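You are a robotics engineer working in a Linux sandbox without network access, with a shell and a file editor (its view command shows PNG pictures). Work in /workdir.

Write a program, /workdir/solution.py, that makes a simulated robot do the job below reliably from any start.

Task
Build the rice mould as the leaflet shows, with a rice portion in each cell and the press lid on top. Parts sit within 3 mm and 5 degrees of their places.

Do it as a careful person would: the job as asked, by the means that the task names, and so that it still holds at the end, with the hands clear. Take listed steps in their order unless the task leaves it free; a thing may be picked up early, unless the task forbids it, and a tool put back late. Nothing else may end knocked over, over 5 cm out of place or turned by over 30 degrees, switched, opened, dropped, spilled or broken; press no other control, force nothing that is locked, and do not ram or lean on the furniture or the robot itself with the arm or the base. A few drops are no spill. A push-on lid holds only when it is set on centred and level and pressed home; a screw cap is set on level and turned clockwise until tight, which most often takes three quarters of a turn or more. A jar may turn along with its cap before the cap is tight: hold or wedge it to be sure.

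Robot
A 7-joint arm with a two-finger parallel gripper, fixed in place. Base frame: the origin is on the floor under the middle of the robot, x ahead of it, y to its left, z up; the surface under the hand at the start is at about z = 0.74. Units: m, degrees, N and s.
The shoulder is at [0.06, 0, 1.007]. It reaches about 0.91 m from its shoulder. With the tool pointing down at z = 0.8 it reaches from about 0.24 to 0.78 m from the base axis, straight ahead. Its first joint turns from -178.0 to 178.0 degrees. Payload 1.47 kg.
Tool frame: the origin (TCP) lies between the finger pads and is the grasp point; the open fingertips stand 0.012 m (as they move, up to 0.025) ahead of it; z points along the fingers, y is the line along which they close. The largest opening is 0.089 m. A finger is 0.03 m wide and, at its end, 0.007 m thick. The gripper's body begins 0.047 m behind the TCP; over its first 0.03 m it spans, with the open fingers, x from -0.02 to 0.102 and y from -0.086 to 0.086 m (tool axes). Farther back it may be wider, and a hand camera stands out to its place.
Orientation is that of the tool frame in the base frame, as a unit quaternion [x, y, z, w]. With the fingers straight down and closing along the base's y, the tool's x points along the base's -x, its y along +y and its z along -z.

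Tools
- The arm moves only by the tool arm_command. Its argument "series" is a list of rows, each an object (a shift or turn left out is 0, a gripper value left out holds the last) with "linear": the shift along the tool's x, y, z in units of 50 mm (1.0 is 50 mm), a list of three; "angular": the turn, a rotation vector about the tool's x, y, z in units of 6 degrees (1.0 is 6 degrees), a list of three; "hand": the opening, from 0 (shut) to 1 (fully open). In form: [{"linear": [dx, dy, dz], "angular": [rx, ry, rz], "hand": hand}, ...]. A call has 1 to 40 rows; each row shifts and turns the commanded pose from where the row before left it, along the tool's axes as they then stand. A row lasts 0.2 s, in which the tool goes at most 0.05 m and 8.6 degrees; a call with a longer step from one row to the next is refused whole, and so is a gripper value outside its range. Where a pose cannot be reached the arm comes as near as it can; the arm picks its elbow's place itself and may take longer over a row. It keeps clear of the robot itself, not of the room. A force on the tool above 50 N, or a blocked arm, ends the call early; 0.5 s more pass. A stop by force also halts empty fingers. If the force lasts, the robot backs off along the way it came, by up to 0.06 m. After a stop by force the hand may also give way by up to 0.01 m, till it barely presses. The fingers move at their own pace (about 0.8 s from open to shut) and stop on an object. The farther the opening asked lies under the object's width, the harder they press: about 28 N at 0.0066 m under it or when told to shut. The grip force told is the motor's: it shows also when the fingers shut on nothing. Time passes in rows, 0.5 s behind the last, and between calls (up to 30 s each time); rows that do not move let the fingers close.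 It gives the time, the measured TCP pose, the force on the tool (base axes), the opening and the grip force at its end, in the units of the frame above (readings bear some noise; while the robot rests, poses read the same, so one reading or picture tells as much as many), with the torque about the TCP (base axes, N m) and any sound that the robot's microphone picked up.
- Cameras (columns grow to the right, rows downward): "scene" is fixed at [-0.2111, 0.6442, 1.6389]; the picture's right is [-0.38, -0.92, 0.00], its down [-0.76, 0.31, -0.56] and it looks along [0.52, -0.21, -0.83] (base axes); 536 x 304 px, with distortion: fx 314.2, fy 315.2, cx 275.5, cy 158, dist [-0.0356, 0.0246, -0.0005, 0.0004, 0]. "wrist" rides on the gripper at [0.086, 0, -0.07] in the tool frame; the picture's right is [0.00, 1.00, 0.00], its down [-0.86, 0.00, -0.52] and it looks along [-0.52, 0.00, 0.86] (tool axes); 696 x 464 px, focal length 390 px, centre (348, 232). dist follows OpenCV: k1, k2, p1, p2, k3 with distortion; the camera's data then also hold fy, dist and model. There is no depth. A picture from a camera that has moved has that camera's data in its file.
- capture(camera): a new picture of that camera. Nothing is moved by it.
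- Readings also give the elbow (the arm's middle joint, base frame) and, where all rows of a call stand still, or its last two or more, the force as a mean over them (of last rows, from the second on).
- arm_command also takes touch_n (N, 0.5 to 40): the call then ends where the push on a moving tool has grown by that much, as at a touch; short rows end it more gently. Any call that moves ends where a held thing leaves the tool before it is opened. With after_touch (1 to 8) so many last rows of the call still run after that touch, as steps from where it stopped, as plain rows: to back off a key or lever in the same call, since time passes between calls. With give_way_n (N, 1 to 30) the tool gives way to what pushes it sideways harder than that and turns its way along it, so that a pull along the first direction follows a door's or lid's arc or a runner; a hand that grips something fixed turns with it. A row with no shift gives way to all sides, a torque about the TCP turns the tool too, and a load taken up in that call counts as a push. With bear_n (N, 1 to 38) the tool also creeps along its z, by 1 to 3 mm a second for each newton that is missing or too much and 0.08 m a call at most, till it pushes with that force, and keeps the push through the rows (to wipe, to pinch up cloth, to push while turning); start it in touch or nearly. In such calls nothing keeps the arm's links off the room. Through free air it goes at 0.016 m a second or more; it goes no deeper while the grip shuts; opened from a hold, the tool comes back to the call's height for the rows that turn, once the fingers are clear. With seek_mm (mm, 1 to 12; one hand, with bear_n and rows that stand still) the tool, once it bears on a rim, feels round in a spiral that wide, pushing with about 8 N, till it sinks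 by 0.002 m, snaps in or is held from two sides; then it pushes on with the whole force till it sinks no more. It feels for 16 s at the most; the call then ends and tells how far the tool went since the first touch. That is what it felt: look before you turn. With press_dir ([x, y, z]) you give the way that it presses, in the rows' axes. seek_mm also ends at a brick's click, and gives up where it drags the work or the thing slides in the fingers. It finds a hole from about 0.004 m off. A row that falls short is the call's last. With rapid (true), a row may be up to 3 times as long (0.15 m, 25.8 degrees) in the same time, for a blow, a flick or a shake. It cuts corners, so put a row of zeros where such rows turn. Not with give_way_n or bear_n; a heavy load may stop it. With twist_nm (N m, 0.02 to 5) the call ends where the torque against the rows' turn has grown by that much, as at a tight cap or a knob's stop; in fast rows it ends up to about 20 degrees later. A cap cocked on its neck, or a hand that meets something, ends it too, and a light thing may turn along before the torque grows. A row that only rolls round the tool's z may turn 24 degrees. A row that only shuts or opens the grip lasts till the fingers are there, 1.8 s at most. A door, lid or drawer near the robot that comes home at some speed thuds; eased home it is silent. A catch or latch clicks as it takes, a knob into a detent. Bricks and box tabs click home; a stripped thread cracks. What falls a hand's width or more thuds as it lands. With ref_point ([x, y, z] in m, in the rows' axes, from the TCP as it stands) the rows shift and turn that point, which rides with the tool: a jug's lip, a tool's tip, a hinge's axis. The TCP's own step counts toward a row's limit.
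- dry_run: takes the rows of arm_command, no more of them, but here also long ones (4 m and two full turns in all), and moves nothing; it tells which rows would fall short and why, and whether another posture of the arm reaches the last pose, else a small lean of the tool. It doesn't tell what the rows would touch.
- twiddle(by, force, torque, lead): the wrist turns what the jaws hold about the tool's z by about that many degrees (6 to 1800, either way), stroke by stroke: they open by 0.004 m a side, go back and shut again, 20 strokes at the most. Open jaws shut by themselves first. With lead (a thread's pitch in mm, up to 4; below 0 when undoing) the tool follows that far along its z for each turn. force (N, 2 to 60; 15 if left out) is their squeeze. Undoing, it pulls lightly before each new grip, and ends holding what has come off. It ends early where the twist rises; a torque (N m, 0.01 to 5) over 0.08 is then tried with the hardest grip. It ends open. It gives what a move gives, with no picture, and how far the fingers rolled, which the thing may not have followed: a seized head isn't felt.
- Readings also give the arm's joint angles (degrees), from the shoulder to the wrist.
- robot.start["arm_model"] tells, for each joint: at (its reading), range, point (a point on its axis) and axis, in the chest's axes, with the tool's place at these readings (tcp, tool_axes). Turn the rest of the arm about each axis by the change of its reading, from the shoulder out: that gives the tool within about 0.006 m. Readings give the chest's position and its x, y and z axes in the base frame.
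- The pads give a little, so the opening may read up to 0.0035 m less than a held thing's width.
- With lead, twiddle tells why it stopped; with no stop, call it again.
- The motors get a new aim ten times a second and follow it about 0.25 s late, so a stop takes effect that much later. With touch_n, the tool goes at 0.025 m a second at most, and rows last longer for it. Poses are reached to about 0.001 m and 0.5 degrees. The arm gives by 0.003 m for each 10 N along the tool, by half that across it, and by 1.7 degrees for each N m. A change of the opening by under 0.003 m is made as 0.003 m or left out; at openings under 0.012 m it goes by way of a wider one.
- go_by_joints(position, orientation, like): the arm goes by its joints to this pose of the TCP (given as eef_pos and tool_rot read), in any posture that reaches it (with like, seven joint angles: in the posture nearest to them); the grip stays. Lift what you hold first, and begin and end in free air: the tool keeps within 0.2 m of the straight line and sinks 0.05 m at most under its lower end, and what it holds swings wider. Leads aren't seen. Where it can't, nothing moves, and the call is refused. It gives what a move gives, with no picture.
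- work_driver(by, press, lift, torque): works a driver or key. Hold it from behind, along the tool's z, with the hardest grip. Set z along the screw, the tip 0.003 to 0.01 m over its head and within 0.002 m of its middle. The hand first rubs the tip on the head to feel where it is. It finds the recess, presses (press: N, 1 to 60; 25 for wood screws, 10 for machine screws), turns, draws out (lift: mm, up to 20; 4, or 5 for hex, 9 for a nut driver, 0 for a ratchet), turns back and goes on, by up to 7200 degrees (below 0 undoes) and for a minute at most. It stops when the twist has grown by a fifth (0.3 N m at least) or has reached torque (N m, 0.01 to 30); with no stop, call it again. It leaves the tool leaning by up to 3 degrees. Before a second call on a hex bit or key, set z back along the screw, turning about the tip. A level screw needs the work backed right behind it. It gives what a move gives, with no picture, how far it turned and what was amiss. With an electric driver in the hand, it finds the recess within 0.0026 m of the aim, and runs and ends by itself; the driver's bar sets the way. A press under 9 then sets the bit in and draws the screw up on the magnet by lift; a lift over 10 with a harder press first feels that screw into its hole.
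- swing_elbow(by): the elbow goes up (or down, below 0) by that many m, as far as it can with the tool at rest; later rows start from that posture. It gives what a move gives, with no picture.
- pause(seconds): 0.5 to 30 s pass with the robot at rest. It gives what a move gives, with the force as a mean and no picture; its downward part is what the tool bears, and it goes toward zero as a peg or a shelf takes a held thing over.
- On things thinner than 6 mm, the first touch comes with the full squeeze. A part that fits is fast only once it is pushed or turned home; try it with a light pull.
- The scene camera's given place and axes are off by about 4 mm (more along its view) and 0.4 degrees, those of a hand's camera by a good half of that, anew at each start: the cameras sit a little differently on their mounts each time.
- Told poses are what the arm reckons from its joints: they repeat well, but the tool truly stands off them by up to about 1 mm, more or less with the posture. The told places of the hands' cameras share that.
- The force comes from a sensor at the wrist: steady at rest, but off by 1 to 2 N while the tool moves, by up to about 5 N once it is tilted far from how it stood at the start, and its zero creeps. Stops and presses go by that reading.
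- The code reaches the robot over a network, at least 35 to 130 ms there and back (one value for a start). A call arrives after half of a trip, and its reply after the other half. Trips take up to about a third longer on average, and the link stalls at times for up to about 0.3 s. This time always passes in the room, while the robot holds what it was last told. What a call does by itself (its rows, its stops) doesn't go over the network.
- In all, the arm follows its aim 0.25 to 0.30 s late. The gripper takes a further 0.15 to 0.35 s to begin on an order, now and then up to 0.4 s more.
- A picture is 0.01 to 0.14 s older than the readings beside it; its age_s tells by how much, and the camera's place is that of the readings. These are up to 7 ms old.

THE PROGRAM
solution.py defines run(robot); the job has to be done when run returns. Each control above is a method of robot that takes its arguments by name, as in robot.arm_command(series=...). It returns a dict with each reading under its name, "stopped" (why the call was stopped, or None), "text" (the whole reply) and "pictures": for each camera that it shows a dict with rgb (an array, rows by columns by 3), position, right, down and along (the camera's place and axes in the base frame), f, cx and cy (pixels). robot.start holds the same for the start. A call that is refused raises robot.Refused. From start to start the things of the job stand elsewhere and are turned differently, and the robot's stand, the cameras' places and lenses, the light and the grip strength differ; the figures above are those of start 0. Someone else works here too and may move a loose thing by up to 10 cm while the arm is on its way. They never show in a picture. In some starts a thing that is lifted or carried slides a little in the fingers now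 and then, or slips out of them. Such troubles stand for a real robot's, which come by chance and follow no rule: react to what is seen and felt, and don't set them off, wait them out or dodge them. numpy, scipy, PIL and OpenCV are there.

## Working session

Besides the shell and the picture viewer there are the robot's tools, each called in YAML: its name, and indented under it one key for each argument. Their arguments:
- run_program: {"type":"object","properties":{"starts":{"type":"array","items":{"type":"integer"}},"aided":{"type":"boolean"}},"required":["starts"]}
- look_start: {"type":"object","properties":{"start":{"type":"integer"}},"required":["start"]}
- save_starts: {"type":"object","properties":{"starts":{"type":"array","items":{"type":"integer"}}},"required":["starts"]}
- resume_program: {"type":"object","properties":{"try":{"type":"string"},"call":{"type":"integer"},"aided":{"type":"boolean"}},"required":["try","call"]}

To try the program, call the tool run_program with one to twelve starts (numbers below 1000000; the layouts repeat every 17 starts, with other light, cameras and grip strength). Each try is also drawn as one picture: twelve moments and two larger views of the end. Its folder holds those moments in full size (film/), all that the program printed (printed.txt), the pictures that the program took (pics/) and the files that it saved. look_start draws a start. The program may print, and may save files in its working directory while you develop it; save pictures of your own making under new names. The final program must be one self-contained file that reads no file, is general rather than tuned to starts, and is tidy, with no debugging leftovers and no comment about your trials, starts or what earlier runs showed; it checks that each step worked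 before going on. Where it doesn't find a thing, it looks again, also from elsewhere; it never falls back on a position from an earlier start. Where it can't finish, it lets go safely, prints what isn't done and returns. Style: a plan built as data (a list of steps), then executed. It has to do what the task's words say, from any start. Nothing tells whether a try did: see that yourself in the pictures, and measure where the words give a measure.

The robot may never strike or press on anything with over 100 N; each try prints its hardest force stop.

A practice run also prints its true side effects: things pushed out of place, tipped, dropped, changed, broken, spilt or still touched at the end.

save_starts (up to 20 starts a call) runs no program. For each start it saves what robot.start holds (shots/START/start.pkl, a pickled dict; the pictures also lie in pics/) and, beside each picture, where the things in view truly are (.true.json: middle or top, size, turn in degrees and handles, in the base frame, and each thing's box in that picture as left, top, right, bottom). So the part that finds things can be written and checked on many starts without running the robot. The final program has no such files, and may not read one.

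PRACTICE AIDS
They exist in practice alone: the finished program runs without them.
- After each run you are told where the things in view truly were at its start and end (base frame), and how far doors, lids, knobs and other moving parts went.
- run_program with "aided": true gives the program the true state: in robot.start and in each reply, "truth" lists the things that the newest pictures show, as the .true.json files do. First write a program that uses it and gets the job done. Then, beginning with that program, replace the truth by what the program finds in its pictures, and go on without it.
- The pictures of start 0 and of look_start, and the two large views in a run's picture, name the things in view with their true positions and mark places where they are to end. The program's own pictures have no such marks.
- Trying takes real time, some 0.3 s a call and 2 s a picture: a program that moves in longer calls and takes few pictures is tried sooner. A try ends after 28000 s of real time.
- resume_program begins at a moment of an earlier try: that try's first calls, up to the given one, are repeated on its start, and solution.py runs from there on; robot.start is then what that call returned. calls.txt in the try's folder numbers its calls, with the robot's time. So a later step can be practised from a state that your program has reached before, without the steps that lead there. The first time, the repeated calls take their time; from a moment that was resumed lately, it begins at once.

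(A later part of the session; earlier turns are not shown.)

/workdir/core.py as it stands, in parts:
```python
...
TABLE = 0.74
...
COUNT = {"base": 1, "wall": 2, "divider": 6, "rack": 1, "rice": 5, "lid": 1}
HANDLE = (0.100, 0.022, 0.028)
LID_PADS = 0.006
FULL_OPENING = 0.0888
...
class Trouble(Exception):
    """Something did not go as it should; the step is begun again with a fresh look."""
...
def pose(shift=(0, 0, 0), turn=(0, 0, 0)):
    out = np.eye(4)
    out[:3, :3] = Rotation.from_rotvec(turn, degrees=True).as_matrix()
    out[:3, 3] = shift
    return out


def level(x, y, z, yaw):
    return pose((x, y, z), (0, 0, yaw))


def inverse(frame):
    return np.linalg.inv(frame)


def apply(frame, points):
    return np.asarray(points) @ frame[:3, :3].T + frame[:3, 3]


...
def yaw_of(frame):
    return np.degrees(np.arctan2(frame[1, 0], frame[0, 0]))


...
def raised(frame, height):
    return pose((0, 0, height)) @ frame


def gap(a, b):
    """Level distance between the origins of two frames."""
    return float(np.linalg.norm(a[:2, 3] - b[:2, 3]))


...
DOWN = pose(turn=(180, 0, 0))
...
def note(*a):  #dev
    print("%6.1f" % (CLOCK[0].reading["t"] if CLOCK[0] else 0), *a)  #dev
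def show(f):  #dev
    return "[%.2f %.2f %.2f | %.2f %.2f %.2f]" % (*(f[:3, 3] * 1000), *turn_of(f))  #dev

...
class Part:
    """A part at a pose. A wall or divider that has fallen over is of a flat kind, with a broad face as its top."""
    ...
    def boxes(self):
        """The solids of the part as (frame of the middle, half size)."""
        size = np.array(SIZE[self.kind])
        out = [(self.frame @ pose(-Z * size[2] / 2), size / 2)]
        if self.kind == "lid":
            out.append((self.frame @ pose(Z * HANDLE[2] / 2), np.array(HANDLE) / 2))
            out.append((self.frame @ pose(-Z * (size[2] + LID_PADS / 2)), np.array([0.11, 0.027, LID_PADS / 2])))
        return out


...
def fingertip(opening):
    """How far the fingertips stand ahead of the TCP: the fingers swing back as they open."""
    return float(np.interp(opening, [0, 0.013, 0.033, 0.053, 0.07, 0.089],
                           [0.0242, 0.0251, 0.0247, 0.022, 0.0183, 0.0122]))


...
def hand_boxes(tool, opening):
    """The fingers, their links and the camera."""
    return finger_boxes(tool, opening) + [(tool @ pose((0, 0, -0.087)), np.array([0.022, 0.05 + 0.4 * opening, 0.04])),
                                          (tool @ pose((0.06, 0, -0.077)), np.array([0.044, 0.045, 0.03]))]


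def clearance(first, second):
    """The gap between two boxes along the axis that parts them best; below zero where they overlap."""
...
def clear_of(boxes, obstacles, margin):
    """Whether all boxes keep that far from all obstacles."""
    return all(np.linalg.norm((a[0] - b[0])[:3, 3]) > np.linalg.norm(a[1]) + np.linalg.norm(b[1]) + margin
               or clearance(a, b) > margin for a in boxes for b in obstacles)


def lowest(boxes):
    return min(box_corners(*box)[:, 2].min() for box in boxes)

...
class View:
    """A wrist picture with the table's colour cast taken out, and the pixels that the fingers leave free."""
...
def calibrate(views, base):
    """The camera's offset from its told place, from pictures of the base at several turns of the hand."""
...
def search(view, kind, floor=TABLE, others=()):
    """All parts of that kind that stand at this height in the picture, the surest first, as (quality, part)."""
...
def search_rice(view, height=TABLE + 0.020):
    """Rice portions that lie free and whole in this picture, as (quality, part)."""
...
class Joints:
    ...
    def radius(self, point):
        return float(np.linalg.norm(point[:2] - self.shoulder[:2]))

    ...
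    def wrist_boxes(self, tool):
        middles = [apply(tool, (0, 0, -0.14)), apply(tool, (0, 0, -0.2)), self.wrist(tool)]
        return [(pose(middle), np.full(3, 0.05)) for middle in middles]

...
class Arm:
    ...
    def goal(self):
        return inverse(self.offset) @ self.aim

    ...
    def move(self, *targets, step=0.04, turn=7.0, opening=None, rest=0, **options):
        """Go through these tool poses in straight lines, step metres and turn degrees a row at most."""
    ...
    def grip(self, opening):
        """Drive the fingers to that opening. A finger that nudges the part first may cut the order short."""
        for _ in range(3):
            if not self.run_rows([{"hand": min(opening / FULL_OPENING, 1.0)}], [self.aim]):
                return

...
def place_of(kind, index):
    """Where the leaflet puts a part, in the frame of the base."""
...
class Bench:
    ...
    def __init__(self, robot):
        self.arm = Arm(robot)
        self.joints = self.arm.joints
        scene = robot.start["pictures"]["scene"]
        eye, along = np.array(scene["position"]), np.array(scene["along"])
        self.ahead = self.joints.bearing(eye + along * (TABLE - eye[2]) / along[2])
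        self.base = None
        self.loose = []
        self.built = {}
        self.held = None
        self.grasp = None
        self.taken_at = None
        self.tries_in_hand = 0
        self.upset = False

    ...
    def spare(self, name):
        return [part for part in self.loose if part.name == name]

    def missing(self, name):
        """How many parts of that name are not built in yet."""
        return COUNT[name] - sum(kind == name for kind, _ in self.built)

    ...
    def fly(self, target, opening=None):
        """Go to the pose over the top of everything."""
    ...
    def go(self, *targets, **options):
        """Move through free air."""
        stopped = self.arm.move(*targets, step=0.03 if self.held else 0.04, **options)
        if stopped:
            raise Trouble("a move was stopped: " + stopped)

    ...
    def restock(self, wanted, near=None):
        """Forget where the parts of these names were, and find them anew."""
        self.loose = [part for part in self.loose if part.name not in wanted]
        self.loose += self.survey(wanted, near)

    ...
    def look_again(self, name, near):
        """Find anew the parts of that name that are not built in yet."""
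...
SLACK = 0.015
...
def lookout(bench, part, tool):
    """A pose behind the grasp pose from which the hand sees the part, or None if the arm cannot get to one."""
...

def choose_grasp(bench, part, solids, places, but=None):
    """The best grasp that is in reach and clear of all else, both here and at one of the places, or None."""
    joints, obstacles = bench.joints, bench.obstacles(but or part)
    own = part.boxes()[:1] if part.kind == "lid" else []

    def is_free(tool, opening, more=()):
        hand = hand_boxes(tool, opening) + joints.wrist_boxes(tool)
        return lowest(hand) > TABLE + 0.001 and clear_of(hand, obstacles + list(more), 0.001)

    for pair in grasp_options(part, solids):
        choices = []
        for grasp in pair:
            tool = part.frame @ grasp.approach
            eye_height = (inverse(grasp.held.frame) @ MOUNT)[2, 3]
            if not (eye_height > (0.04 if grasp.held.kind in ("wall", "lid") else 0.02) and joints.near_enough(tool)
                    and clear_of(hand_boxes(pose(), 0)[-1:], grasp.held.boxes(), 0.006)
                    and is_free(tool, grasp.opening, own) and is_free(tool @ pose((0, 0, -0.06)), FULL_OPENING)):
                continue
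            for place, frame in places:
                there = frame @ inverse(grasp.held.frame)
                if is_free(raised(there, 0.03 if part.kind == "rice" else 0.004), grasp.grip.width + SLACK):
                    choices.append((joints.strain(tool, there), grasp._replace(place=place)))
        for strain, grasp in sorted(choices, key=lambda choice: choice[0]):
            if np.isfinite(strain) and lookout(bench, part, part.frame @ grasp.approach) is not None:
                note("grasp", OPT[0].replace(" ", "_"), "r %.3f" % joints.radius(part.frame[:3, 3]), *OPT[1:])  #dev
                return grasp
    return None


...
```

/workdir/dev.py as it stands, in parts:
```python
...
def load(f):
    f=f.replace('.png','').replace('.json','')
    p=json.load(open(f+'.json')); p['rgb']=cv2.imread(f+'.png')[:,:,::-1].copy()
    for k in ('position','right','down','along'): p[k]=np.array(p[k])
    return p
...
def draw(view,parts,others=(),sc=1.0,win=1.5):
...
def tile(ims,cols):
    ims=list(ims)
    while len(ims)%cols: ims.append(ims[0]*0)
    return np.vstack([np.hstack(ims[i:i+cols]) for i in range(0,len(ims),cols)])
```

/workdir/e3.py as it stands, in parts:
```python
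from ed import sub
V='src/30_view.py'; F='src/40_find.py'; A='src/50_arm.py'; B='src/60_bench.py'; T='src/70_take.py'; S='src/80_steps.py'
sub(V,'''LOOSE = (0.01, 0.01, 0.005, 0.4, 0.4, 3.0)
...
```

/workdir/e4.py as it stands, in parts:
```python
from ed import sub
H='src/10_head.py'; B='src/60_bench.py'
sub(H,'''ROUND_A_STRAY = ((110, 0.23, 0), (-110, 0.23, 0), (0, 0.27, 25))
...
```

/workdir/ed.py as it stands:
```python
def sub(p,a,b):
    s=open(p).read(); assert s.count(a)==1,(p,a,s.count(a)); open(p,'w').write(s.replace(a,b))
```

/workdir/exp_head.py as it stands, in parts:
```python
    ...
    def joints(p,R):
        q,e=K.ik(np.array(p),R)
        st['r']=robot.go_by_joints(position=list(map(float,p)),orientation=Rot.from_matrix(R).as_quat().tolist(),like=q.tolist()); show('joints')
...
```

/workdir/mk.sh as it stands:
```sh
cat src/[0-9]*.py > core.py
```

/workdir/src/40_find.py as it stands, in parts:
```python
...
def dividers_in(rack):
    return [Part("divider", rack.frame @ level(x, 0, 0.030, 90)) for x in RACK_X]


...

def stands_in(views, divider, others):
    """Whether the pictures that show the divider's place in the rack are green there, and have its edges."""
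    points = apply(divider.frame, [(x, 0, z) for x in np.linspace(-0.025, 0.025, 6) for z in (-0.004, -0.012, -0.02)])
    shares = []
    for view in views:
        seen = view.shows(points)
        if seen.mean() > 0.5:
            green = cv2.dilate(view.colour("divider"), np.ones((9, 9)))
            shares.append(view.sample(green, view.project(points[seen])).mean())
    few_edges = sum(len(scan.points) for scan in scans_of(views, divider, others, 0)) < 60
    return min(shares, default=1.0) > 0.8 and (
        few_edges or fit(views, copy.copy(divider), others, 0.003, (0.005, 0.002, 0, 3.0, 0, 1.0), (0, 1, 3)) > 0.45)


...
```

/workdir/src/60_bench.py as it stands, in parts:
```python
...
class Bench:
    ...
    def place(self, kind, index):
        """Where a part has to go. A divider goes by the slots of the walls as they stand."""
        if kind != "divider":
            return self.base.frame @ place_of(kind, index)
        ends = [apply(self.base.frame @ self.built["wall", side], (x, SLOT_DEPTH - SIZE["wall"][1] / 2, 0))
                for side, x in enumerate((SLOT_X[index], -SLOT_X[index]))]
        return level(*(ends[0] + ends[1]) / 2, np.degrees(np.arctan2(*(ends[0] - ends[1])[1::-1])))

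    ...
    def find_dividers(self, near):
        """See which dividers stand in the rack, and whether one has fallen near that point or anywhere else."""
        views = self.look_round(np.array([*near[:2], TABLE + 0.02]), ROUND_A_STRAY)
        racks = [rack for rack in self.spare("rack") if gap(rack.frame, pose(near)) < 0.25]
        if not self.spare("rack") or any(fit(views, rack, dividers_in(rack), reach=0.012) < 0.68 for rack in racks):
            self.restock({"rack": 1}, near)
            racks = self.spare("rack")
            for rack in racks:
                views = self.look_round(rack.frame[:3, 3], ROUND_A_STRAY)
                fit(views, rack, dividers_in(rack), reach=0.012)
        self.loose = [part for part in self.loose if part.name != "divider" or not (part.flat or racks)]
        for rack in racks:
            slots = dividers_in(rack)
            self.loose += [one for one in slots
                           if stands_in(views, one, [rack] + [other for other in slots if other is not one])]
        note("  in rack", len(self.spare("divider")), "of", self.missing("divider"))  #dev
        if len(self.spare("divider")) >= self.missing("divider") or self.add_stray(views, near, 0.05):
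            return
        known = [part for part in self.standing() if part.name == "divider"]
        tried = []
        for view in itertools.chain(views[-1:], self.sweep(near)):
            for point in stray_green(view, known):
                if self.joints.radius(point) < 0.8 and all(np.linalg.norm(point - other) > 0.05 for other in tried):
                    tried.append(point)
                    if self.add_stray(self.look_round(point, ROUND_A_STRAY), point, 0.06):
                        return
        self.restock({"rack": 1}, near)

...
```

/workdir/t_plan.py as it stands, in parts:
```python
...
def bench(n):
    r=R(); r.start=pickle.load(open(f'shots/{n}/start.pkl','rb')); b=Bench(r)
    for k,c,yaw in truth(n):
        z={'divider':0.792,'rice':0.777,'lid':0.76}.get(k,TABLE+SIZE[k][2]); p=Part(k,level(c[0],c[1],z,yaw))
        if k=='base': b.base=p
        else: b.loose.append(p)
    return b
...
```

run_program:
  starts: [127]
  aided: true

```text
start 127: the program ran to its end; ended at 441 s after 316 calls; force stops 0; side effects: none; picture: runs/034_start127/film.png
truly, at the start (base frame, m): mould base middle [0.392, -0.055, 0.753], turned 65.0 degrees; slotted wall middle [0.625, 0.248, 0.765], turned -93.0 degrees; slotted wall middle [0.582, 0.275, 0.765], turned 90.0 degrees; divider middle [0.435, 0.326, 0.772], turned -88.0 degrees; divider middle [0.437, 0.29, 0.772], turned -88.0 degrees; divider middle [0.438, 0.254, 0.772], turned -88.0 degrees; divider middle [0.439, 0.218, 0.772], turned -88.0 degrees; divider middle [0.441, 0.182, 0.772], turned -88.0 degrees; divider middle [0.442, 0.146, 0.772], turned -88.0 degrees; rice portion middle [0.415, -0.308, 0.76], turned -103.0 degrees; rice portion middle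 [0.399, -0.377, 0.76], turned -103.0 degrees; rice portion middle [0.382, -0.445, 0.76], turned -103.0 degrees; rice portion middle [0.486, -0.362, 0.76], turned -103.0 degrees; rice portion middle [0.47, -0.43, 0.76], turned -103.0 degrees; press lid middle [0.608, -0.087, 0.764], turned -107.0 degrees; divider rack middle [0.439, 0.236, 0.751], turned -88.0 degrees
truly, at the end (base frame, m): mould base middle [0.392, -0.055, 0.753], turned 65.0 degrees; slotted wall middle [0.423, -0.07, 0.781], turned -115.0 degrees; slotted wall middle [0.36, -0.04, 0.781], turned 65.0 degrees; divider middle [0.343, -0.16, 0.786], turned -115.0 degrees; press lid middle [0.392, -0.055, 0.824], turned -115.0 degrees; divider rack middle [0.439, 0.236, 0.751], turned -88.0 degrees; red tray middle [0.438, -0.386, 0.745], turned -103.0 degrees
```

```bash
cd /workdir && ls; grep -l "resume\|pickle" *.py; grep -E "rice|TROUBLE" runs/034_start127/printed.txt | head -30 | cut -c1-200; cat runs/033_start127/pics/232_wrist.json
```

```text
base.py
core.py
dev.py
e1.py
e2.py
e3.py
e4.py
ed.py
exp_head.py
fin.sh
final_027.py
final_033.py
m_a.png
m_b.png
mk.sh
mont.py
o.png
o1.txt
o2.txt
old_solution_014.py
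pics
replay.py
runs
shots
sol_before_wrap.py
solution.py
src
src_ctx5
start0
t_51.py
t_c2.py
t_cal.py
t_cal2.py
t_cal3.py
t_col.py
t_end.py
t_f.py
t_false.py
t_find.py
t_flat.py
t_h.py
t_inh.py
t_lid.py
t_lid2.py
t_plan.py
t_rack.py
t_raise.py
t_raise2.py
t_raise3.py
t_reach.py
t_rice.py
t_stray.py
t_stray2.py
t_v.py
t_w.py
t_w2.py
tr.sh
v
wrap.py
x_cross.py
x_drop.py
x_drop2.py
x_dropw.py
x_move.py
x_poke.py
x_res.py
x_survey.py
x_wall.py
x_wall2.py
base.py
t_cal2.py
t_cal3.py
t_plan.py
t_raise2.py
t_reach.py
x_res.py
x_wall2.py
  38.7 survey {'wall': [1.0, 1.0], 'rack': [0.82], 'rice': [0.99, 0.98, 0.96, 0.94, 0.9], 'lid': [1.0]}
 271.4 == rice portion 1
 271.4 grasp rice r 0.472 0 0 0 0.019 0.033
 276.3   confirm rice [0.19 -1.44 0.00 | 0.00 0.00 -1.34] T(0.1 -1.3 0.0 yaw -2 tilt 0)
 294.0   check rice 0.9829483
 294.0 == rice portion 2
 294.0 grasp rice r 0.508 0 0 0 0.019 0.033
 299.2   confirm rice [0.85 -1.87 0.00 | 0.00 0.00 -2.62] T(-1.0 -0.6 0.0 yaw -3 tilt 0)
 317.6   check rice 0.9997575
 317.6 == rice portion 3
 317.6 grasp rice r 0.552 0 0 0 0.019 0.033
 322.3   confirm rice [1.04 -2.51 0.00 | 0.00 0.00 -4.55] T(-0.2 -0.6 0.0 yaw -3 tilt 0)
 342.6   check rice 1.0
 342.6 == rice portion 4
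 342.6 grasp rice r 0.562 0 0 0 0.019 0.033
 346.6   confirm rice [1.27 -1.06 0.00 | 0.00 0.00 -4.16] T(0.5 -0.8 0.0 yaw -2 tilt 0)
 364.6   check rice 1.0
 364.6 == rice portion 5
 364.6 grasp rice r 0.597 0 0 0 0.019 0.033
 368.8   confirm rice [1.21 -1.35 0.00 | 0.00 0.00 -4.31] T(0.3 -0.9 0.0 yaw -2 tilt 0)
 388.9   check rice 1.0
{"position": [0.411, -0.4261, 0.9098], "right": [-0.995, 0.1005, -0.0029], "down": [0.0845, 0.8515, 0.5176], "along": [0.0545, 0.5148, -0.8556], "f": 389.6, "cx": 348.0, "cy": 232.0, "age_s": 0.014}
```

```bash
cd /workdir && cat x_res.py; cat x_cross.py; cat replay.py | head -40; cat t_plan.py | head -40
```

```text
def resumed(robot):
    D={'arm_model': {'at': [88.77, -49.48, -44.65, 119.89, -32.75, 98.32, -129.22], 'range': [[-175.0, 175.0], [-116.0, 118.0], [-175.0, 175.0], [-3.0, 181.0], [-175.0, 175.0], [-95.0, 178.0], [-175.0, 175.0]], 'point': [[0.06, 0.0, 0.0], [0.06, 0.0, 0.0], [0.0552, -0.2227, 0.1904], [0.0926, -0.1992, 0.2188], [0.3334, 0.0294, 0.333], [0.3334, 0.0294, 0.333], [0.3816, 0.0882, 0.236]], 'axis': [[0.0, 0.0, 1.0], [-0.9998, 0.0215, 0.0], [-0.0164, -0.76, 0.6498], [-0.7014, 0.4719, 0.5343], [0.626, 0.7663, 0.145], [-0.7743, 0.6328, -0.0012], [0.0011, -0.0005, -1.0]], 'slides': [False, False, False, False, False, False, False], 'tcp': [0.3818, 0.0882, 0.0862], 'tool_axes': [[-1.0, 0.0006, -0.0011], [0.0006, 1.0, -0.0005], [0.0011, -0.0005, -1.0]]}, 'chest position': [0.0001, -0.0001, 1.007], 'scene': {'position': [0.1182, 0.7287, 1.5335], 'along': [0.3243, -0.6075, -0.7251]}}
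    r=dict(robot.pause(seconds=0.5)); r.update(D); r['pictures']={'wrist':robot.capture(camera='wrist')['pictures']['wrist'],'scene':D['scene']}
    class R:
        start=r
        def __getattr__(s,k): return getattr(robot,k)
    return R()

def experiment(bench):
    global RICE_SQUEEZE
    arm = bench.arm
    cross = GRIPS["rice"][1]
    for part, (squeeze, bite) in zip(list(bench.spare("rice")), ((0.0005, 0.024), (0.0015, 0.024), (0.0025, 0.024), (0.0015, 0.019), (0.001, 0.028))):
        RICE_SQUEEZE = squeeze
        GRIPS["rice"] = [cross._replace(bites=(bite,))]
        note("== squeeze", squeeze, bite)
        try:
            take(bench, part, choose_grasp(bench, part, [part], [(0, bench.place("rice", 0))]))
            note("lifted", arm.opening, arm.reading["grasp_force"])
            bench.fly(raised(bench.place("rice", 2) @ inverse(bench.held.frame), 0.1))
            v = arm.look()
            note("carried", arm.opening, arm.reading["grasp_force"], true_off(bench, bench.carried(v.tool)[0]))
            bench.loose.append(set_down(bench, bench.taken_at))
        except Trouble as t:
            note("TROUBLE", t)
            bench.held = None
            bench.go(raised(arm.goal, 0.05), opening=FULL_OPENING, rest=4)
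PLAN = PLAN[:2] + [("x", experiment, ())]
import re,glob,numpy as np,core as C,dev
def events(d,pat):
    txt=open(d+'/printed.txt').read()
    m=re.search(r'cal \[(.*?)\]',txt)
    if not m: return
    v=np.array(m.group(1).replace('|','').split(),float); cor=C.pose(v[:3]/1000,v[3:])
    calls=[l.split() for l in open(d+'/calls.txt')]
    caps=[float(c[1]) for c in calls if c[3]=='capture']
    pics=sorted(glob.glob(d+'/pics/*_wrist.png'))[1:]
    lines=txt.splitlines(); grasp=None
    for k,l in enumerate(lines):
        if ' grasp ' in l: grasp=l.split()[2:]
        if re.search(pat,l):
            t=float(l.split()[0]); i=min(range(len(caps)),key=lambda i:abs(caps[i]-t))
            yield l,pics[i],cor,grasp
def T(l):
    m=re.search(r'T\((\S+) (\S+) (\S+) yaw (\S+) tilt (\S+)\)',l); return np.array(m.groups(),float) if m else None
import pickle,time,sys
from core import *
import core
from t_find import truth
class R: pass
def bench(n):
    r=R(); r.start=pickle.load(open(f'shots/{n}/start.pkl','rb')); b=Bench(r)
    for k,c,yaw in truth(n):
        z={'divider':0.792,'rice':0.777,'lid':0.76}.get(k,TABLE+SIZE[k][2]); p=Part(k,level(c[0],c[1],z,yaw))
        if k=='base': b.base=p
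        else: b.loose.append(p)
    return b
if __name__=='__main__':
  for n in range(17):
    b=bench(n); out=[]
    core.note=lambda *a: out.append(a[1:7]) if any(a[3:6]) else None
    t0=time.time()
    for kind in ('wall','divider','rice','lid'):
        for i,p in enumerate(sorted([p for p in b.loose if p.kind==kind],key=lambda p:b.joints.radius(p.frame[:3,3]))):
            if not choose_grasp(b,p,[p],[(i,b.base.frame@place_of(kind,i)@level(0,0,0,t)) for t in ((0,) if kind=='wall' else (0,180))]): out.append(('NOWAY',kind))
            b.loose.remove(p); b.built[kind,i]=place_of(kind,i)
    print(n,'%.1fs'%(time.time()-t0),' '.join(' '.join(map(str,o))+';' for o in out))
```

```bash
cd /workdir && cat > t_off.py <<'E'
import glob, numpy as np, dev, core as C
from core import *
def calib(d):
    pics=sorted(glob.glob(d+'/pics/*_wrist.png'))[1:]
    for k in range(1,5):
        v=View(dev.load(pics[k-1]),np.eye(4),FULL_OPENING)
        f=search(v,'base')
        if f and f[0][0]>0.75: break
    base=f[0][1]
    cor=calibrate([View(dev.load(p),np.eye(4),FULL_OPENING) for p in pics[k:k+3]],base)
    return cor,base
E
cat > t_127.py <<'E'
from t_off import *
d='runs/033_start127'
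cor,base=calib(d); print(show(cor),show(base.frame))
ims=[]
for n in (223,228,232,239,244,255,267,279,291):
    v=View(dev.load(f'{d}/pics/{n:03d}_wrist.png'),cor,FULL_OPENING)
    f=search_rice(v)
    print(n,show(v.tool)); 
    for q,p in f: print('    %.2f'%q,show(p.frame))
    ims.append(dev.draw(v,[p for q,p in f]))
import cv2; cv2.imwrite('o.png',dev.tile(ims[:4],2))
E
OMP_NUM_THREADS=1 python t_127.py
```

```text
[0.30 0.63 -2.87 | 0.10 -0.08 0.06] [391.58 -55.05 766.00 | 0.00 0.00 64.81]
223 [416.04 -309.89 842.11 | -179.37 13.91 -0.01]
    0.63 [396.91 -380.22 776.50 | 0.00 0.00 166.48]
    0.76 [417.06 -340.81 776.50 | 0.00 0.00 171.64]
228 [361.76 -262.55 1017.67 | 155.03 -57.82 39.11]
    0.98 [419.98 -340.66 776.50 | 0.00 0.00 174.33]
    0.94 [399.98 -378.73 776.50 | 0.00 0.00 172.05]
    0.84 [383.55 -447.51 776.50 | 0.00 0.00 170.98]
    0.90 [489.85 -363.83 776.50 | 0.00 0.00 171.32]
    0.83 [473.04 -432.76 776.50 | 0.00 0.00 170.75]
232 [419.81 -340.91 839.55 | -120.62 133.42 -0.16]
    0.74 [420.78 -337.67 776.50 | 0.00 0.00 168.08]
    0.68 [492.70 -362.01 776.50 | 0.00 0.00 167.87]
    0.90 [400.15 -376.56 776.50 | 0.00 0.00 168.36]
239 [368.37 -288.75 1017.82 | 153.60 -60.72 38.95]
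    0.99 [420.12 -340.27 776.50 | 0.00 0.00 173.35]
    0.97 [400.12 -378.46 776.50 | 0.00 0.00 171.75]
    0.88 [383.34 -447.42 776.50 | 0.00 0.00 171.55]
    0.93 [490.27 -363.79 776.50 | 0.00 0.00 170.52]
    0.87 [473.11 -432.47 776.50 | 0.00 0.00 171.79]
244 [419.98 -339.63 839.96 | -119.57 134.52 -0.25]
    0.75 [420.89 -337.66 776.50 | 0.00 0.00 169.01]
    0.68 [493.31 -362.04 776.50 | 0.00 0.00 167.97]
    0.90 [400.56 -376.51 776.50 | 0.00 0.00 168.60]
255 [420.18 -340.48 839.87 | 119.63 -134.07 0.12]
    0.75 [420.66 -338.05 776.50 | 0.00 0.00 168.92]
    0.68 [493.30 -362.52 776.50 | 0.00 0.00 167.49]
    0.90 [400.38 -376.79 776.50 | 0.00 0.00 168.64]
267 [419.62 -340.88 840.25 | -120.15 133.85 0.01]
    0.74 [421.11 -337.89 776.50 | 0.00 0.00 168.72]
    0.68 [494.11 -362.75 776.50 | 0.00 0.00 167.72]
    0.90 [400.64 -376.80 776.50 | 0.00 0.00 168.77]
279 [420.47 -340.98 835.67 | -119.47 134.35 0.05]
    0.73 [421.15 -338.34 776.50 | 0.00 0.00 168.28]
    0.66 [495.43 -363.99 776.50 | 0.00 0.00 168.23]
    0.90 [400.77 -377.19 776.50 | 0.00 0.00 168.92]
291 [419.87 -341.04 835.94 | 119.44 -134.58 0.13]
    0.74 [421.29 -338.16 776.50 | 0.00 0.00 169.01]
    0.66 [496.00 -364.01 776.50 | 0.00 0.00 168.42]
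    0.90 [401.10 -377.17 776.50 | 0.00 0.00 169.00]
```

View /workdir/o.png

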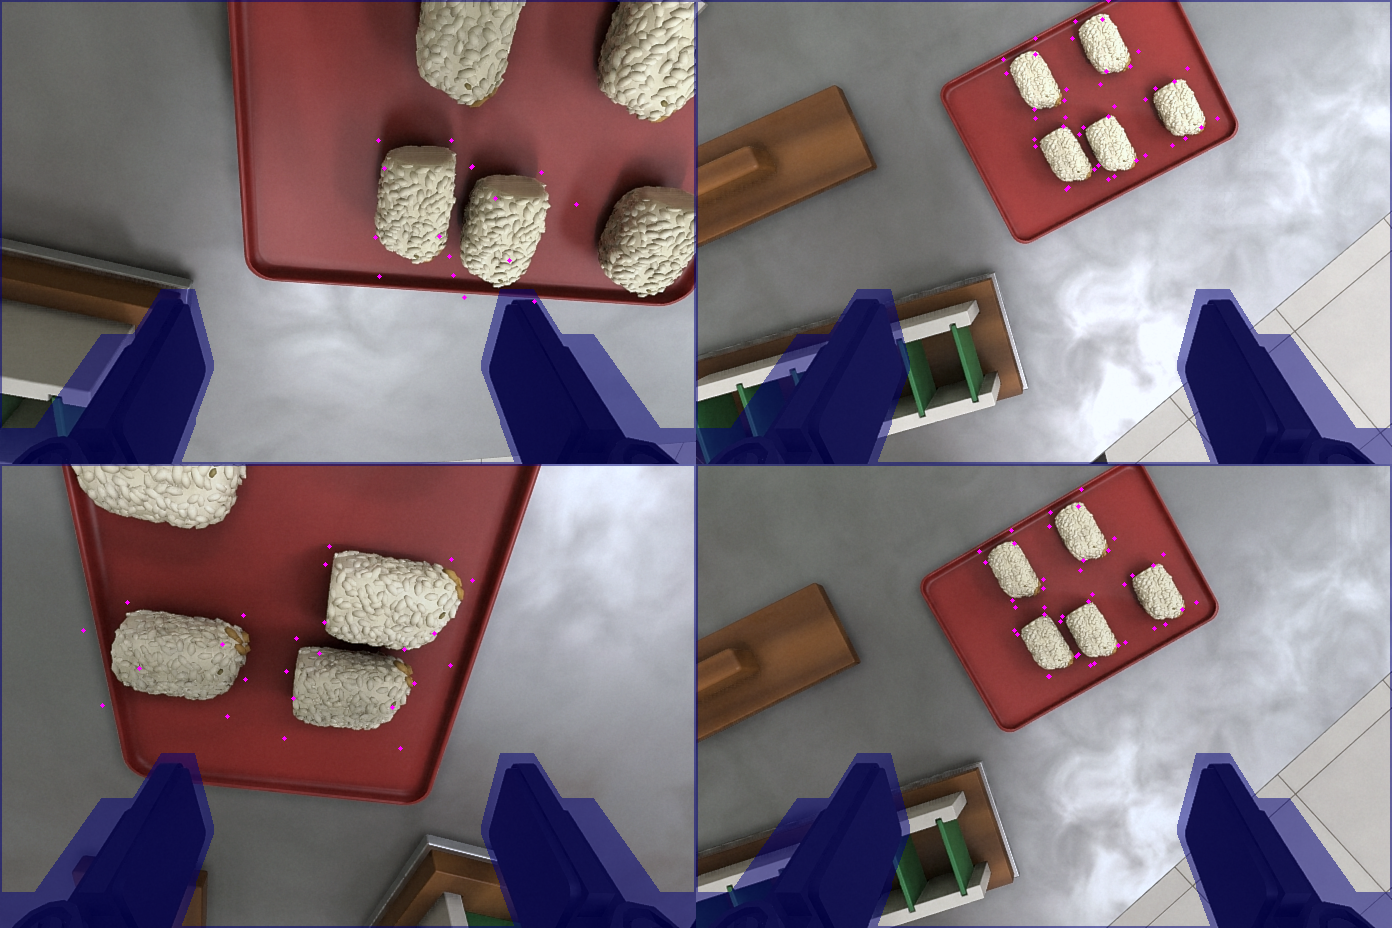

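```bash
cd /workdir && cat ed.py && sed -n 1,60p src/70_take.py >/dev/null && sed -n 125,262p src/70_take.py
```

```text
def sub(p,a,b):
    s=open(p).read(); assert s.count(a)==1,(p,a,s.count(a)); open(p,'w').write(s.replace(a,b))
    for rack in bench.spare("rack"):
        if rack.covers(old[:3, 3]):
            for other in [rack] + [other for other in bench.spare("divider") if other is not part and not other.flat]:
                other.frame = pose(shift) @ other.frame
    return True


def holds(bench):
    """Whether the fingers stand as they should on the part that was taken."""
    reading = bench.arm.reading
    return abs(reading["grip_width"] - bench.grasp.grip.width) < 0.0035 and reading["grasp_force"] > 1.0


def take(bench, part, grasp):
    """Look at the part from close by, grip it and lift it."""
    arm = bench.arm
    bench.fly(lookout(bench, part, part.frame @ grasp.approach), opening=FULL_OPENING)
    if not confirm(bench, arm.look(), part):
        dump(bench, part.name)  #dev
        bench.look_again(part.name, part.frame[:3, 3])
        raise Trouble(f"the {part.name} is not where it was")
    tool = part.frame @ grasp.approach
    before = tool @ pose((0, 0, -0.04))
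    bench.go(before, opening=grasp.opening, rest=2)
    arm.rest()
    if arm.move(before, tool, step=0.005, touch_n=3 if part.name == "rice" else 5):
        bench.go(before)
        bench.look_again(part.name, part.frame[:3, 3])
        raise Trouble(f"the fingers met something on their way to the {part.name}")
    if grasp.held.kind == "flat divider":
        # A plate this thin is pinched with the fingertips on the floor; they reach farther as they shut.
        growth = fingertip(grasp.grip.width) - fingertip(grasp.opening)
        if arm.move(raised(tool, -growth - 0.004), step=0.001, touch_n=2):
            note("  floor", show(inverse(tool) @ arm.tool), growth, arm.reading["wrist_force"])  #dev
            tool = raised(tool, arm.tool[2, 3] + growth - 0.0005 - tool[2, 3])
        bench.go(tool)
    arm.grip(grasp.grip.width - LIGHT_SQUEEZE if part.name == "rice" or grasp.held.flat else 0)
    note("  grip", arm.opening, arm.reading["grasp_force"], arm.reading["wrist_force"], show(inverse(tool) @ arm.tool))  #dev
    bench.loose.remove(part)
    bench.held, bench.grasp, bench.taken_at, bench.tries_in_hand = copy.copy(grasp.held), grasp, tool, 0
    bench.go(raised(tool, 0.03))
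    if not holds(bench):
        raise Trouble(f"the {part.name} is not in the fingers")


def let_go(bench):
    """Open the fingers a little, draw them back and open them wide."""
    arm = bench.arm
    arm.grip(bench.grasp.grip.width + (0.007 if bench.held.kind == "rice" else SLACK))
    bench.held = None
    bench.go(raised(arm.goal, 0.05))
    bench.go(arm.goal, opening=FULL_OPENING, rest=4)


def set_down(bench, tool):
    """Lower the held part until it touches, with the tool at about that pose, and leave it there."""
    bench.fly(raised(tool, 0.025))
    bench.arm.move(raised(tool, -0.004), step=0.002, touch_n=3)
    part, = bench.carried(bench.arm.tool)
    let_go(bench)
    return part


def put_back(bench):
    """Free the hand: a wall is stood on the middle of the base, any other part where it was taken."""
    if bench.held.kind == "wall":
        frames = [bench.base.frame @ level(0, 0, SIZE["wall"][2], turn) for turn in (0, 180)]
        frame = min(frames, key=lambda frame: bench.joints.strain(frame @ inverse(bench.held.frame)))
        set_down(bench, frame @ inverse(bench.held.frame))
        bench.loose.append(Part("wall", frame))
    else:
        part = set_down(bench, bench.taken_at)
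        bench.look_again(part.name, part.frame[:3, 3])


def ledges(bench, part):
    """Places where a flat part can lie with a long edge out over a thing's side, as (that thing, pose on it)."""
    out = []
    for ledge in [bench.base] * (bench.missing("wall") > 0) + bench.spare("rack") + bench.spare("lid"):
        others = [box for other in bench.standing(but=part) for box in other.boxes()[other is ledge:]]
        for turn in (0, 90, 180, 270):
            length, width = SIZE[ledge.kind][:2][::-1 if turn % 180 else 1]
            for along in (0, -0.07, 0.07) if length > 0.2 and part.name == "divider" else (0,):
                on_it = level(0, 0, 0, turn) @ pose((along, width / 2 - 0.005, SIZE[part.kind][2]))
                if clear_of(Part(part.kind, ledge.frame @ on_it).boxes(), others, 0.004):
                    out.append((ledge, on_it))

    def awkwardness(item):
        frame = item[0].frame @ item[1]
        return abs(wrap(yaw_of(frame) - 90 - bench.joints.bearing(frame[:3, 3]))) + 40 * (item[0].kind == "lid")

    return sorted(out, key=awkwardness)


def lay_on_ledge(bench, part, places):
    """Move a flat part to where a finger can get under it. Returns the part there, or None if there is no way."""
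    for ledge, on_it in ledges(bench, part):
        laid = Part(part.kind, ledge.frame @ on_it)
        if not choose_grasp(bench, laid, laid.uprights()[:1], places, but=part):
            continue
        either_way = [(on_it @ turn, laid.frame @ turn) for turn in (np.eye(4), HALF_TURN)]
        grasp = choose_grasp(bench, part, [part], either_way)
        if grasp:
            note("  ledge", ledge.kind, show(on_it))  #dev
            take(bench, part, grasp)
            bench.fly(raised(ledge.frame @ grasp.place @ inverse(bench.held.frame), 0.09))
            view, seen = bench.arm.look(), Part(ledge.kind, ledge.frame)
            others = bench.carried(view.tool) + [other for other in bench.standing() if other is not ledge]
            if fit([view], seen, others, reach=0.008) > 0.6:
                note("  ledge moved", show(inverse(ledge.frame) @ seen.frame))  #dev
                ledge.frame = seen.frame
            if not holds(bench):
                raise Trouble(f"the {part.name} has left the fingers")
            set_down(bench, ledge.frame @ grasp.place @ inverse(bench.held.frame))
            bench.loose.append(Part(part.kind, ledge.frame @ on_it))
            return bench.loose[-1]
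    return None


def fetch(bench, name, indices):
    """Take a loose part of that name for one of these places: the nearest that can be had."""
    if not bench.spare(name):
        bench.look_again(name, (bench.spare("rack") + [bench.base])[0].frame[:3, 3] if name == "divider" else None)
    turns = (0,) if name == "wall" else (0, 180)
    places = [(index, bench.place(name, index) @ level(0, 0, 0, turn)) for index in indices for turn in turns]
    # What has fallen comes first: it may lie in the way, and a wall needs the empty base to lie on.
    for part in sorted(bench.spare(name), key=lambda part: (not part.flat, bench.joints.radius(part.frame[:3, 3]))):
        grasp = choose_grasp(bench, part, part.uprights(), places)
        if part.flat and not grasp:
            part = lay_on_ledge(bench, part, places)
            grasp = part and choose_grasp(bench, part, part.uprights(), places)
        if grasp:
            return take(bench, part, grasp)
    for part in bench.spare(name)[:1]:
        bench.look_again(name, part.frame[:3, 3])
    raise Trouble(f"no {name} can be found and taken")
OPT = []  #dev
```

save_starts:
  starts: [127,131]

```text
shots/127: start.pkl, pics/000_scene.true.json, pics/000_wrist.true.json
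shots/131: start.pkl, pics/000_scene.true.json, pics/000_wrist.true.json
```

```bash
cd /workdir && cp -r src src_ctx7 && python - <<'E'
from ed import sub
T='src/70_take.py'
sub(T,'''def choose_grasp(bench, part, solids, places, but=None):''','''def has_room(bench, tool, opening, obstacles):
    """Whether the hand and the wrist keep clear of the table and of these boxes."""
    hand = hand_boxes(tool, opening) + bench.joints.wrist_boxes(tool)
    return lowest(hand) > TABLE + 0.001 and clear_of(hand, obstacles, 0.001)


def choose_grasp(bench, part, solids, places, but=None):''')
sub(T,'''
    def is_free(tool, opening, more=()):
        hand = hand_boxes(tool, opening) + joints.wrist_boxes(tool)
        return lowest(hand) > TABLE + 0.001 and clear_of(hand, obstacles + list(more), 0.001)

''','')
sub(T,'''                    and is_free(tool, grasp.opening, own) and is_free(tool @ pose((0, 0, -0.06)), FULL_OPENING)):''',
'''                    and has_room(bench, tool, grasp.opening, obstacles + own)
                    and has_room(bench, tool @ pose((0, 0, -0.06)), FULL_OPENING, obstacles)):''')
sub(T,'''                if is_free(raised(there, 0.03 if part.kind == "rice" else 0.004), grasp.grip.width + SLACK):''',
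'''                let_go_at = raised(there, 0.03 if part.kind == "rice" else 0.004)
                if has_room(bench, let_go_at, grasp.grip.width + SLACK, obstacles):''')
sub(T,'''    arm = bench.arm
    bench.fly(lookout(bench, part, part.frame @ grasp.approach), opening=FULL_OPENING)
''','''    arm = bench.arm
    bench.reached_for.append(part.frame)
    bench.fly(lookout(bench, part, part.frame @ grasp.approach), opening=FULL_OPENING)
''')
sub(T,'''def fetch(bench, name, indices):
    """Take a loose part of that name for one of these places: the nearest that can be had."""
''','''def ways_out(bench, part):
    """Straight ways, as lists of shifts, along which a flat part can slide into the open without being stopped."""
    obstacles, ((frame, half),) = bench.obstacles(but=part), part.boxes()
    least = [min(clearance((frame, half), box), 0.002) - 0.0015 for box in obstacles]
    for length, heading in itertools.product((0.04, 0.07, 0.11), range(0, 360, 15)):
        end = length * level(0, 0, 0, yaw_of(frame) + heading)[:3, 0]
        way = [pose(shift) for shift in np.linspace(0 * end, end, 8)]
        if (0.3 < bench.joints.radius(frame[:3, 3] + end) < 0.7 and clear_of([(way[-1] @ frame, half)], obstacles, 0.025)
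                and all(clearance((shift @ frame, half), box) > room
                        for shift in way for box, room in zip(obstacles, least))):
            yield way


def slide_out(bench, part):
    """Drag a flat part that lies hemmed in into the open, under the shut fingertips. Returns where to look for it."""
    arm, obstacles, top = bench.arm, bench.obstacles(but=part), part.frame[:3, 3]
    for way, lean in itertools.product(ways_out(bench, part), (0, 15, 30)):
        slants = [pose((0, 0, 0.004 * (lean > 0)), (0, pitch, 0)) @ DOWN for pitch in {lean, -lean}]
        tools = [level(*top, yaw) @ slant @ pose(-Z * fingertip(0)) for yaw in range(0, 360, 30) for slant in slants]
        choices = [(bench.joints.strain(tool, way[-1] @ tool), tool) for tool in tools
                   if all(has_room(bench, raised(shift @ tool, 0.003), 0, obstacles) for shift in way)]
        strain, tool = min(choices, key=lambda choice: choice[0], default=(np.inf, None))
        if np.isfinite(strain):
            note("  slide", show(way[-1]), show(tool))  #dev
            bench.fly(raised(tool, 0.02), opening=0)
            if arm.move(raised(tool, -0.008), step=0.002, touch_n=2):
                note("  on it", show(inverse(tool) @ arm.tool), arm.reading["wrist_force"])  #dev
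                arm.move(way[-1] @ arm.goal, step=0.004, bear_n=4, press_dir=(-arm.goal[2, :3]).tolist())
                note("  slid", show(arm.tool), arm.reading["wrist_force"])  #dev
            bench.go(raised(arm.goal, 0.03))
            return apply(way[-1], top)
    return top


def fetch(bench, name, indices):
    """Take a loose part of that name for one of these places: the easiest that can be had."""
''')
sub(T,'''    # What has fallen comes first: it may lie in the way, and a wall needs the empty base to lie on.
    for part in sorted(bench.spare(name), key=lambda part: (not part.flat, bench.joints.radius(part.frame[:3, 3]))):
''','''
    def rank(part):
        """What has fallen comes first, since it may lie in the way; what was missed or lies crowded comes last."""
        missed = sum(gap(part.frame, frame) < 0.02 for frame in bench.reached_for)
        crowded = not clear_of(part.boxes(), bench.obstacles(but=part), 0.02)
        return not part.flat, missed, crowded, bench.joints.radius(part.frame[:3, 3])

    for part in sorted(bench.spare(name), key=rank):
''')
sub(T,'''        bench.look_again(name, part.frame[:3, 3])
    raise Trouble(f"no {name} can be found and taken")''','''        on_table = part.flat and lowest(part.boxes()) < TABLE + 0.005
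        bench.look_again(name, slide_out(bench, part) if on_table else part.frame[:3, 3])
    raise Trouble(f"no {name} can be taken as it lies")''')
sub('src/60_bench.py','''        self.taken_at = None
''','''        self.taken_at = None
        self.reached_for = []
''')
sub('src/20_shapes.py','''        if self.kind == "lid":
''','''        if self.kind == "base":
            out.append((self.frame @ pose(-Z * (size[2] - SKIRT[2] / 2)), np.array(SKIRT) / 2))
        if self.kind == "lid":
''')
sub('src/10_head.py','''HANDLE = ''','''SKIRT = (0.304, 0.120, 0.006)
HANDLE = ''')
E
sh mk.sh; cat > mkres.py <<'E'
"""mkres.py try_dir start built first_step extra -> solution.py (dev harness that resumes)"""
import sys,pickle,numpy as np
from t_off import *
d,start,built,first=sys.argv[1],int(sys.argv[2]),sys.argv[3],sys.argv[4]
extra=sys.argv[5] if len(sys.argv)>5 else ''
S=pickle.load(open(f'shots/{start}/start.pkl','rb'))
cor,base=calib(d)
tl=lambda v: np.asarray(v).tolist()
D={'arm_model':{k:tl(v) for k,v in S['arm_model'].items()},'chest position':tl(S['chest position']),'scene':{k:tl(S['pictures']['scene'][k]) for k in ('position','along')}}
print(show(base.frame))
open('solution.py','w').write(open('core.py').read()+f'''
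_run=run
_Bench=Bench
class Bench(_Bench):
    def __init__(self,robot):
        super().__init__(robot)
        self.arm.correction=np.array({cor.tolist()})
        self.base=Part("base",np.array({base.frame.tolist()}))
        self.built={{k:place_of(*k) for k in {built}}}
        self.upset=True
def _find(bench):
    bench.restock({{n: min(bench.missing(n),3) for n in ("wall","rack","rice","lid") if bench.missing(n)}})
    {extra}
PLAN=[("find",_find,())]+PLAN[[n for n,_,_ in PLAN].index({first!r}):]
def run(robot):
    D={D!r}
    r=dict(robot.pause(seconds=0.5)); r.update(D); r['pictures']={{'wrist':robot.capture(camera='wrist')['pictures']['wrist'],'scene':D['scene']}}
    class R:
        start=r
        def __getattr__(s,k): return getattr(robot,k)
    _run(R())
''')
E
OMP_NUM_THREADS=1 python mkres.py runs/033_start131 131 "[('wall',0),('wall',1)]+[('divider',i) for i in (0,5,2,3,1)]" "divider 5"; tail -3 runs/033_start131/calls.txt
```

```text
[511.82 63.17 766.00 | 0.00 0.00 85.04]
337 578.5 s pause
338 578.6 s capture
339 580.5 s arm_command
```

resume_program:
  try: "033_start131"
  call: 339
  aided: true

```text
start 131: the program ran to its end; ended at 937 s after 242 calls; force stops 0; side effects: none; picture: runs/036_start131/film.png
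truly, at the start (base frame, m): mould base middle [0.513, 0.063, 0.753], turned -95.0 degrees; slotted wall middle [0.637, 0.331, 0.765], turned -97.0 degrees; slotted wall middle [0.585, 0.365, 0.765], turned 90.0 degrees; divider middle [0.396, 0.43, 0.772], turned -57.0 degrees; divider middle [0.416, 0.4, 0.772], turned -57.0 degrees; divider middle [0.436, 0.37, 0.772], turned -57.0 degrees; divider middle [0.456, 0.34, 0.772], turned -57.0 degrees; divider middle [0.476, 0.31, 0.772], turned -57.0 degrees; divider middle [0.495, 0.28, 0.772], turned -57.0 degrees; rice portion middle [0.463, -0.183, 0.76], turned -83.0 degrees; rice portion middle [0.472, -0.252, 0.76], turned -83.0 degrees; rice portion middle [0.481, -0.322, 0.76], turned -83.0 degrees; rice portion middle [0.548, -0.207, 0.76], turned -83.0 degrees; rice portion middle [0.557, -0.276, 0.76], turned -83.0 degrees; press lid middle [0.71, -0.03, 0.764], turned 90.0 degrees; red tray middle [0.512, -0.247, 0.745], turned -83.0 degrees
truly, at the end (base frame, m): mould base middle [0.513, 0.063, 0.753], turned -95.0 degrees; slotted wall middle [0.547, 0.06, 0.781], turned 85.0 degrees; slotted wall middle [0.478, 0.065, 0.781], turned 85.0 degrees; divider middle [0.522, 0.178, 0.786], turned -95.0 degrees; press lid middle [0.513, 0.063, 0.824], turned -95.0 degrees; divider rack middle [0.447, 0.355, 0.751], turned -57.0 degrees; red tray middle [0.512, -0.247, 0.745], turned -83.0 degrees; mould leaflet middle [0.921, 0.087, 0.873], turned -90.0 degrees
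```

```bash
cd /workdir && head -50 runs/036_start131/printed.txt | cut -c1-170; tail -12 runs/036_start131/printed.txt | cut -c1-170
```

```text
 581.6 == find
 593.5 survey {'rack': [0.99], 'rice': [1.0, 0.98, 0.97, 0.97, 0.93], 'lid': [1.0]}
 593.5 == divider 5
 608.7   in rack 0 of 1
 623.5   stray 0.97 0.98 [535.07 236.87 744.16 | -0.94 3.48 175.27] lean 2
 623.5   stray at [535.25 236.61 744.00 | 0.00 0.00 175.35]
 623.5 grasp divider r 0.482 0.01 6 45 0.025 0.004
 623.5 grasp divider r 0.490 0 0 40 0.02 0.004
 623.5 grasp divider r 0.507 0 0 35 0.02 0.004
 623.5 grasp divider r 0.620 0 0 45 0.02 0.004
 623.5 grasp divider r 0.551 0 0 35 0.02 0.004
 623.5 grasp divider r 0.656 0 -12 35 0.016 0.004
 623.5 grasp divider r 0.665 0 18 35 0.016 0.004
 623.5   slide [63.26 29.98 0.00 | 0.00 0.00 0.00] [535.25 236.61 768.20 | 173.87 46.59 0.00]
 638.3   on it [0.26 0.73 0.11 | -0.25 0.05 -0.13] [1.0, -0.5, 0.7]
 642.5   slid [599.35 266.51 767.99 | 173.59 46.72 0.18] [-0.3, -1.1, 4.7]
 658.9   in rack 2 of 1
divider 5: no divider can be taken as it lies
 658.9 TROUBLE no divider can be taken as it lies
 658.9 grasp divider r 0.522 0 0 0 0.025 0.004
 662.3   confirm 0.09 None [0.00 0.70 0.04 | 0.59 0.00 -0.51] T(-78.6 136.5 -31.5 yaw 5 tilt 90)
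 662.3   TRUTH [('ider', [0.508, -0.006, 0.786], -96.0, 0), ('ider', [0.515, 0.086, 0.786], -96.0, 0), ('ider', [0.596, 0.266, 0.742], 127.0, 90), ('ider', [0.512, 0.04, 
 677.6   in rack 0 of 1
 692.2   stray 0.99 1.00 [595.05 265.74 744.13 | 0.17 -0.66 -4.65] lean 1
 692.2   stray at [595.07 265.77 744.00 | 0.00 0.00 -4.60]
divider 5: the divider is not where it was
 692.2 TROUBLE the divider is not where it was
 692.2 grasp divider r 0.482 0.01 6 45 0.025 0.004
 692.2 grasp flat_divider r 0.597 0 0 0 0.0035 0.04
 692.2   ledge rack [-70.00 35.00 4.00 | 0.00 0.00 0.00]
 698.7   confirm 1.00 2 [0.20 -0.04 0.00 | 0.00 0.00 -0.08] T(0.7 0.3 0.0 yaw 42 tilt 90)
 703.8   floor [-0.12 0.13 2.50 | 0.00 0.00 -0.09] 0.0021902941176470576 [0.8, -0.1, 0.7]
 705.8   grip 0.04 17.6 [0.7, -0.2, 0.1] [-0.22 0.23 -0.41 | 0.00 0.11 -0.09]
 711.9   ledge moved [-0.29 -0.64 0.00 | 0.00 0.00 0.01]
 721.0 grasp divider r 0.483 0.01 6 45 0.025 0.004
 729.1   confirm 1.00 2 [-0.53 -0.10 0.00 | 0.00 0.00 -0.36] T(0.6 -0.4 0.0 yaw 13 tilt 90)
 734.7   grip 0.0118 24.0 [-2.3, -1.6, 8.2] [-0.35 4.46 -3.41 | -0.98 0.24 0.11]
 742.8   inhand 0.0041 22.1 T(0.2 0.0 1.3 yaw -0 tilt 180)
 742.8   held [-0.12 -0.25 1.28 | -0.01 -0.00 -0.03] T(0.4 0.3 -0.0 yaw -0 tilt 180)
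 742.8   track [1. 1. 1.] [-0.31 -0.39 0.00 | 0.00 0.00 -0.04] [-0.06 -0.17 0.00 | 0.00 0.00 -0.04] [-0.56 -0.61 0.00 | 0.00 0.00 -0.04]
 750.6   seat 0 [0.08 -0.78 0.02 | 0.04 -0.08 -0.11] [0.8, -0.6, 1.0] [0.07, 0.19, -0.01]
 755.0   track [0.99 1.   1.  ] [0.22 0.23 0.00 | 0.00 0.00 -0.04] [0.50 0.41 0.00 | 0.00 0.00 -0.04] [-0.06 0.05 0.00 | 0.00 0.00 -0.05]
 755.0   check 1.00 [0.00 -0.78 1.59 | 0.00 0.00 0.10]
 755.0   placed T(-0.9 -1.3 0.0 yaw 0 tilt 180)
 755.0 == rice portion 1
 755.0 grasp rice r 0.442 0 0 0 0.019 0.033
 759.0   confirm rice [1.63 1.25 0.00 | 0.00 0.00 0.90] T(-1.6 -0.3 0.0 yaw -3 tilt 0)
 764.2   grip 0.0318 3.3 [1.0, -0.6, 0.4] [0.62 -0.09 -0.53 | -0.00 -0.00 -0.12]
 771.2   inhand 0.0318 4.0 T(-0.1 0.1 -0.4 yaw 0 tilt 0)
 771.2   held [0.00 0.00 -0.00 | 0.00 -0.00 0.00] T(-0.1 0.1 -0.4 yaw 0 tilt 0)
 882.7   confirm 0.98 2 [1.19 -0.93 0.00 | 0.00 0.00 -0.02] T(-0.4 -0.9 0.0 yaw 1 tilt 0)
 889.4   grip 0.0218 23.8 [1.6, -0.6, 0.7] [0.59 -0.33 0.35 | -0.16 0.00 0.04]
 898.4   inhand 0.0218 24.1 T(0.3 0.3 0.6 yaw 0 tilt 0)
 898.4   hold quality 1.00
 898.4   held [0.00 -0.12 -0.17 | -0.01 0.05 -0.21] T(0.3 0.4 0.7 yaw 0 tilt 0)
 898.4   track [1. 1. 1.] [-0.38 -0.78 0.00 | 0.00 0.00 0.07] [0.09 -0.71 0.00 | 0.00 0.00 0.06] [-0.86 -0.85 0.00 | 0.00 0.00 0.07]
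 906.6   seat 0 [0.16 0.27 0.13 | 0.17 0.04 -0.10] [1.2, -0.4, -1.8] [-0.02, 0.17, -0.04]
 913.1   centre [ 0.0033 -0.0027]
 923.7   centre [ 0.0086 -0.0069]
 935.7   check 0.99 [0.71 0.69 -0.48 | -0.22 0.01 0.03]
 935.7   placed T(0.5 -0.2 -0.0 yaw -0 tilt 0)
END                                                                                                                                                                       
```

```bash
cd /workdir && python - <<'E'
from ed import sub
F='src/40_find.py'
sub(F,'''def stands_in(views, divider, others):
    """Whether the pictures that show the divider's place in the rack are green there, and have its edges."""
''','''def stands_in(views, divider, others, expected):
    """Whether the pictures are green at the divider's place in the rack and have its edges; expected if none shows it."""
''')
sub(F,'''min(shares, default=1.0) > 0.8''','''min(shares, default=float(expected)) > 0.8''')
B='src/60_bench.py'
sub(B,'''        self.loose = [part for part in self.loose if part.name != "divider" or not (part.flat or racks)]
        for rack in racks:
            slots = dividers_in(rack)
            self.loose += [one for one in slots
                           if stands_in(views, one, [rack] + [other for other in slots if other is not one])]
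''','''        before = [part.frame for part in self.spare("divider") if not part.flat]
        self.loose = [part for part in self.loose if part.name != "divider" or not (part.flat or racks)]
        for rack in racks:
            slots = dividers_in(rack)
            for one in slots:
                others = [rack] + [other for other in slots if other is not one]
                if stands_in(views, one, others, expected=any(gap(one.frame, frame) < 0.018 for frame in before)):
                    self.loose.append(one)
''')
sub(F,'''"""Whether the pictures are green at the divider's place in the rack and have its edges; expected if none shows it."""''','''"""Whether the pictures are green at the divider's place in the rack and have its edges, if any shows the place."""''')
E
sh mk.sh; OMP_NUM_THREADS=1 python mkres.py runs/033_start127 127 "[('wall',0),('wall',1)]+[('divider',i) for i in range(6)]" "rice portion 1"
```

```text
[391.58 -55.05 766.00 | 0.00 0.00 64.81]
```

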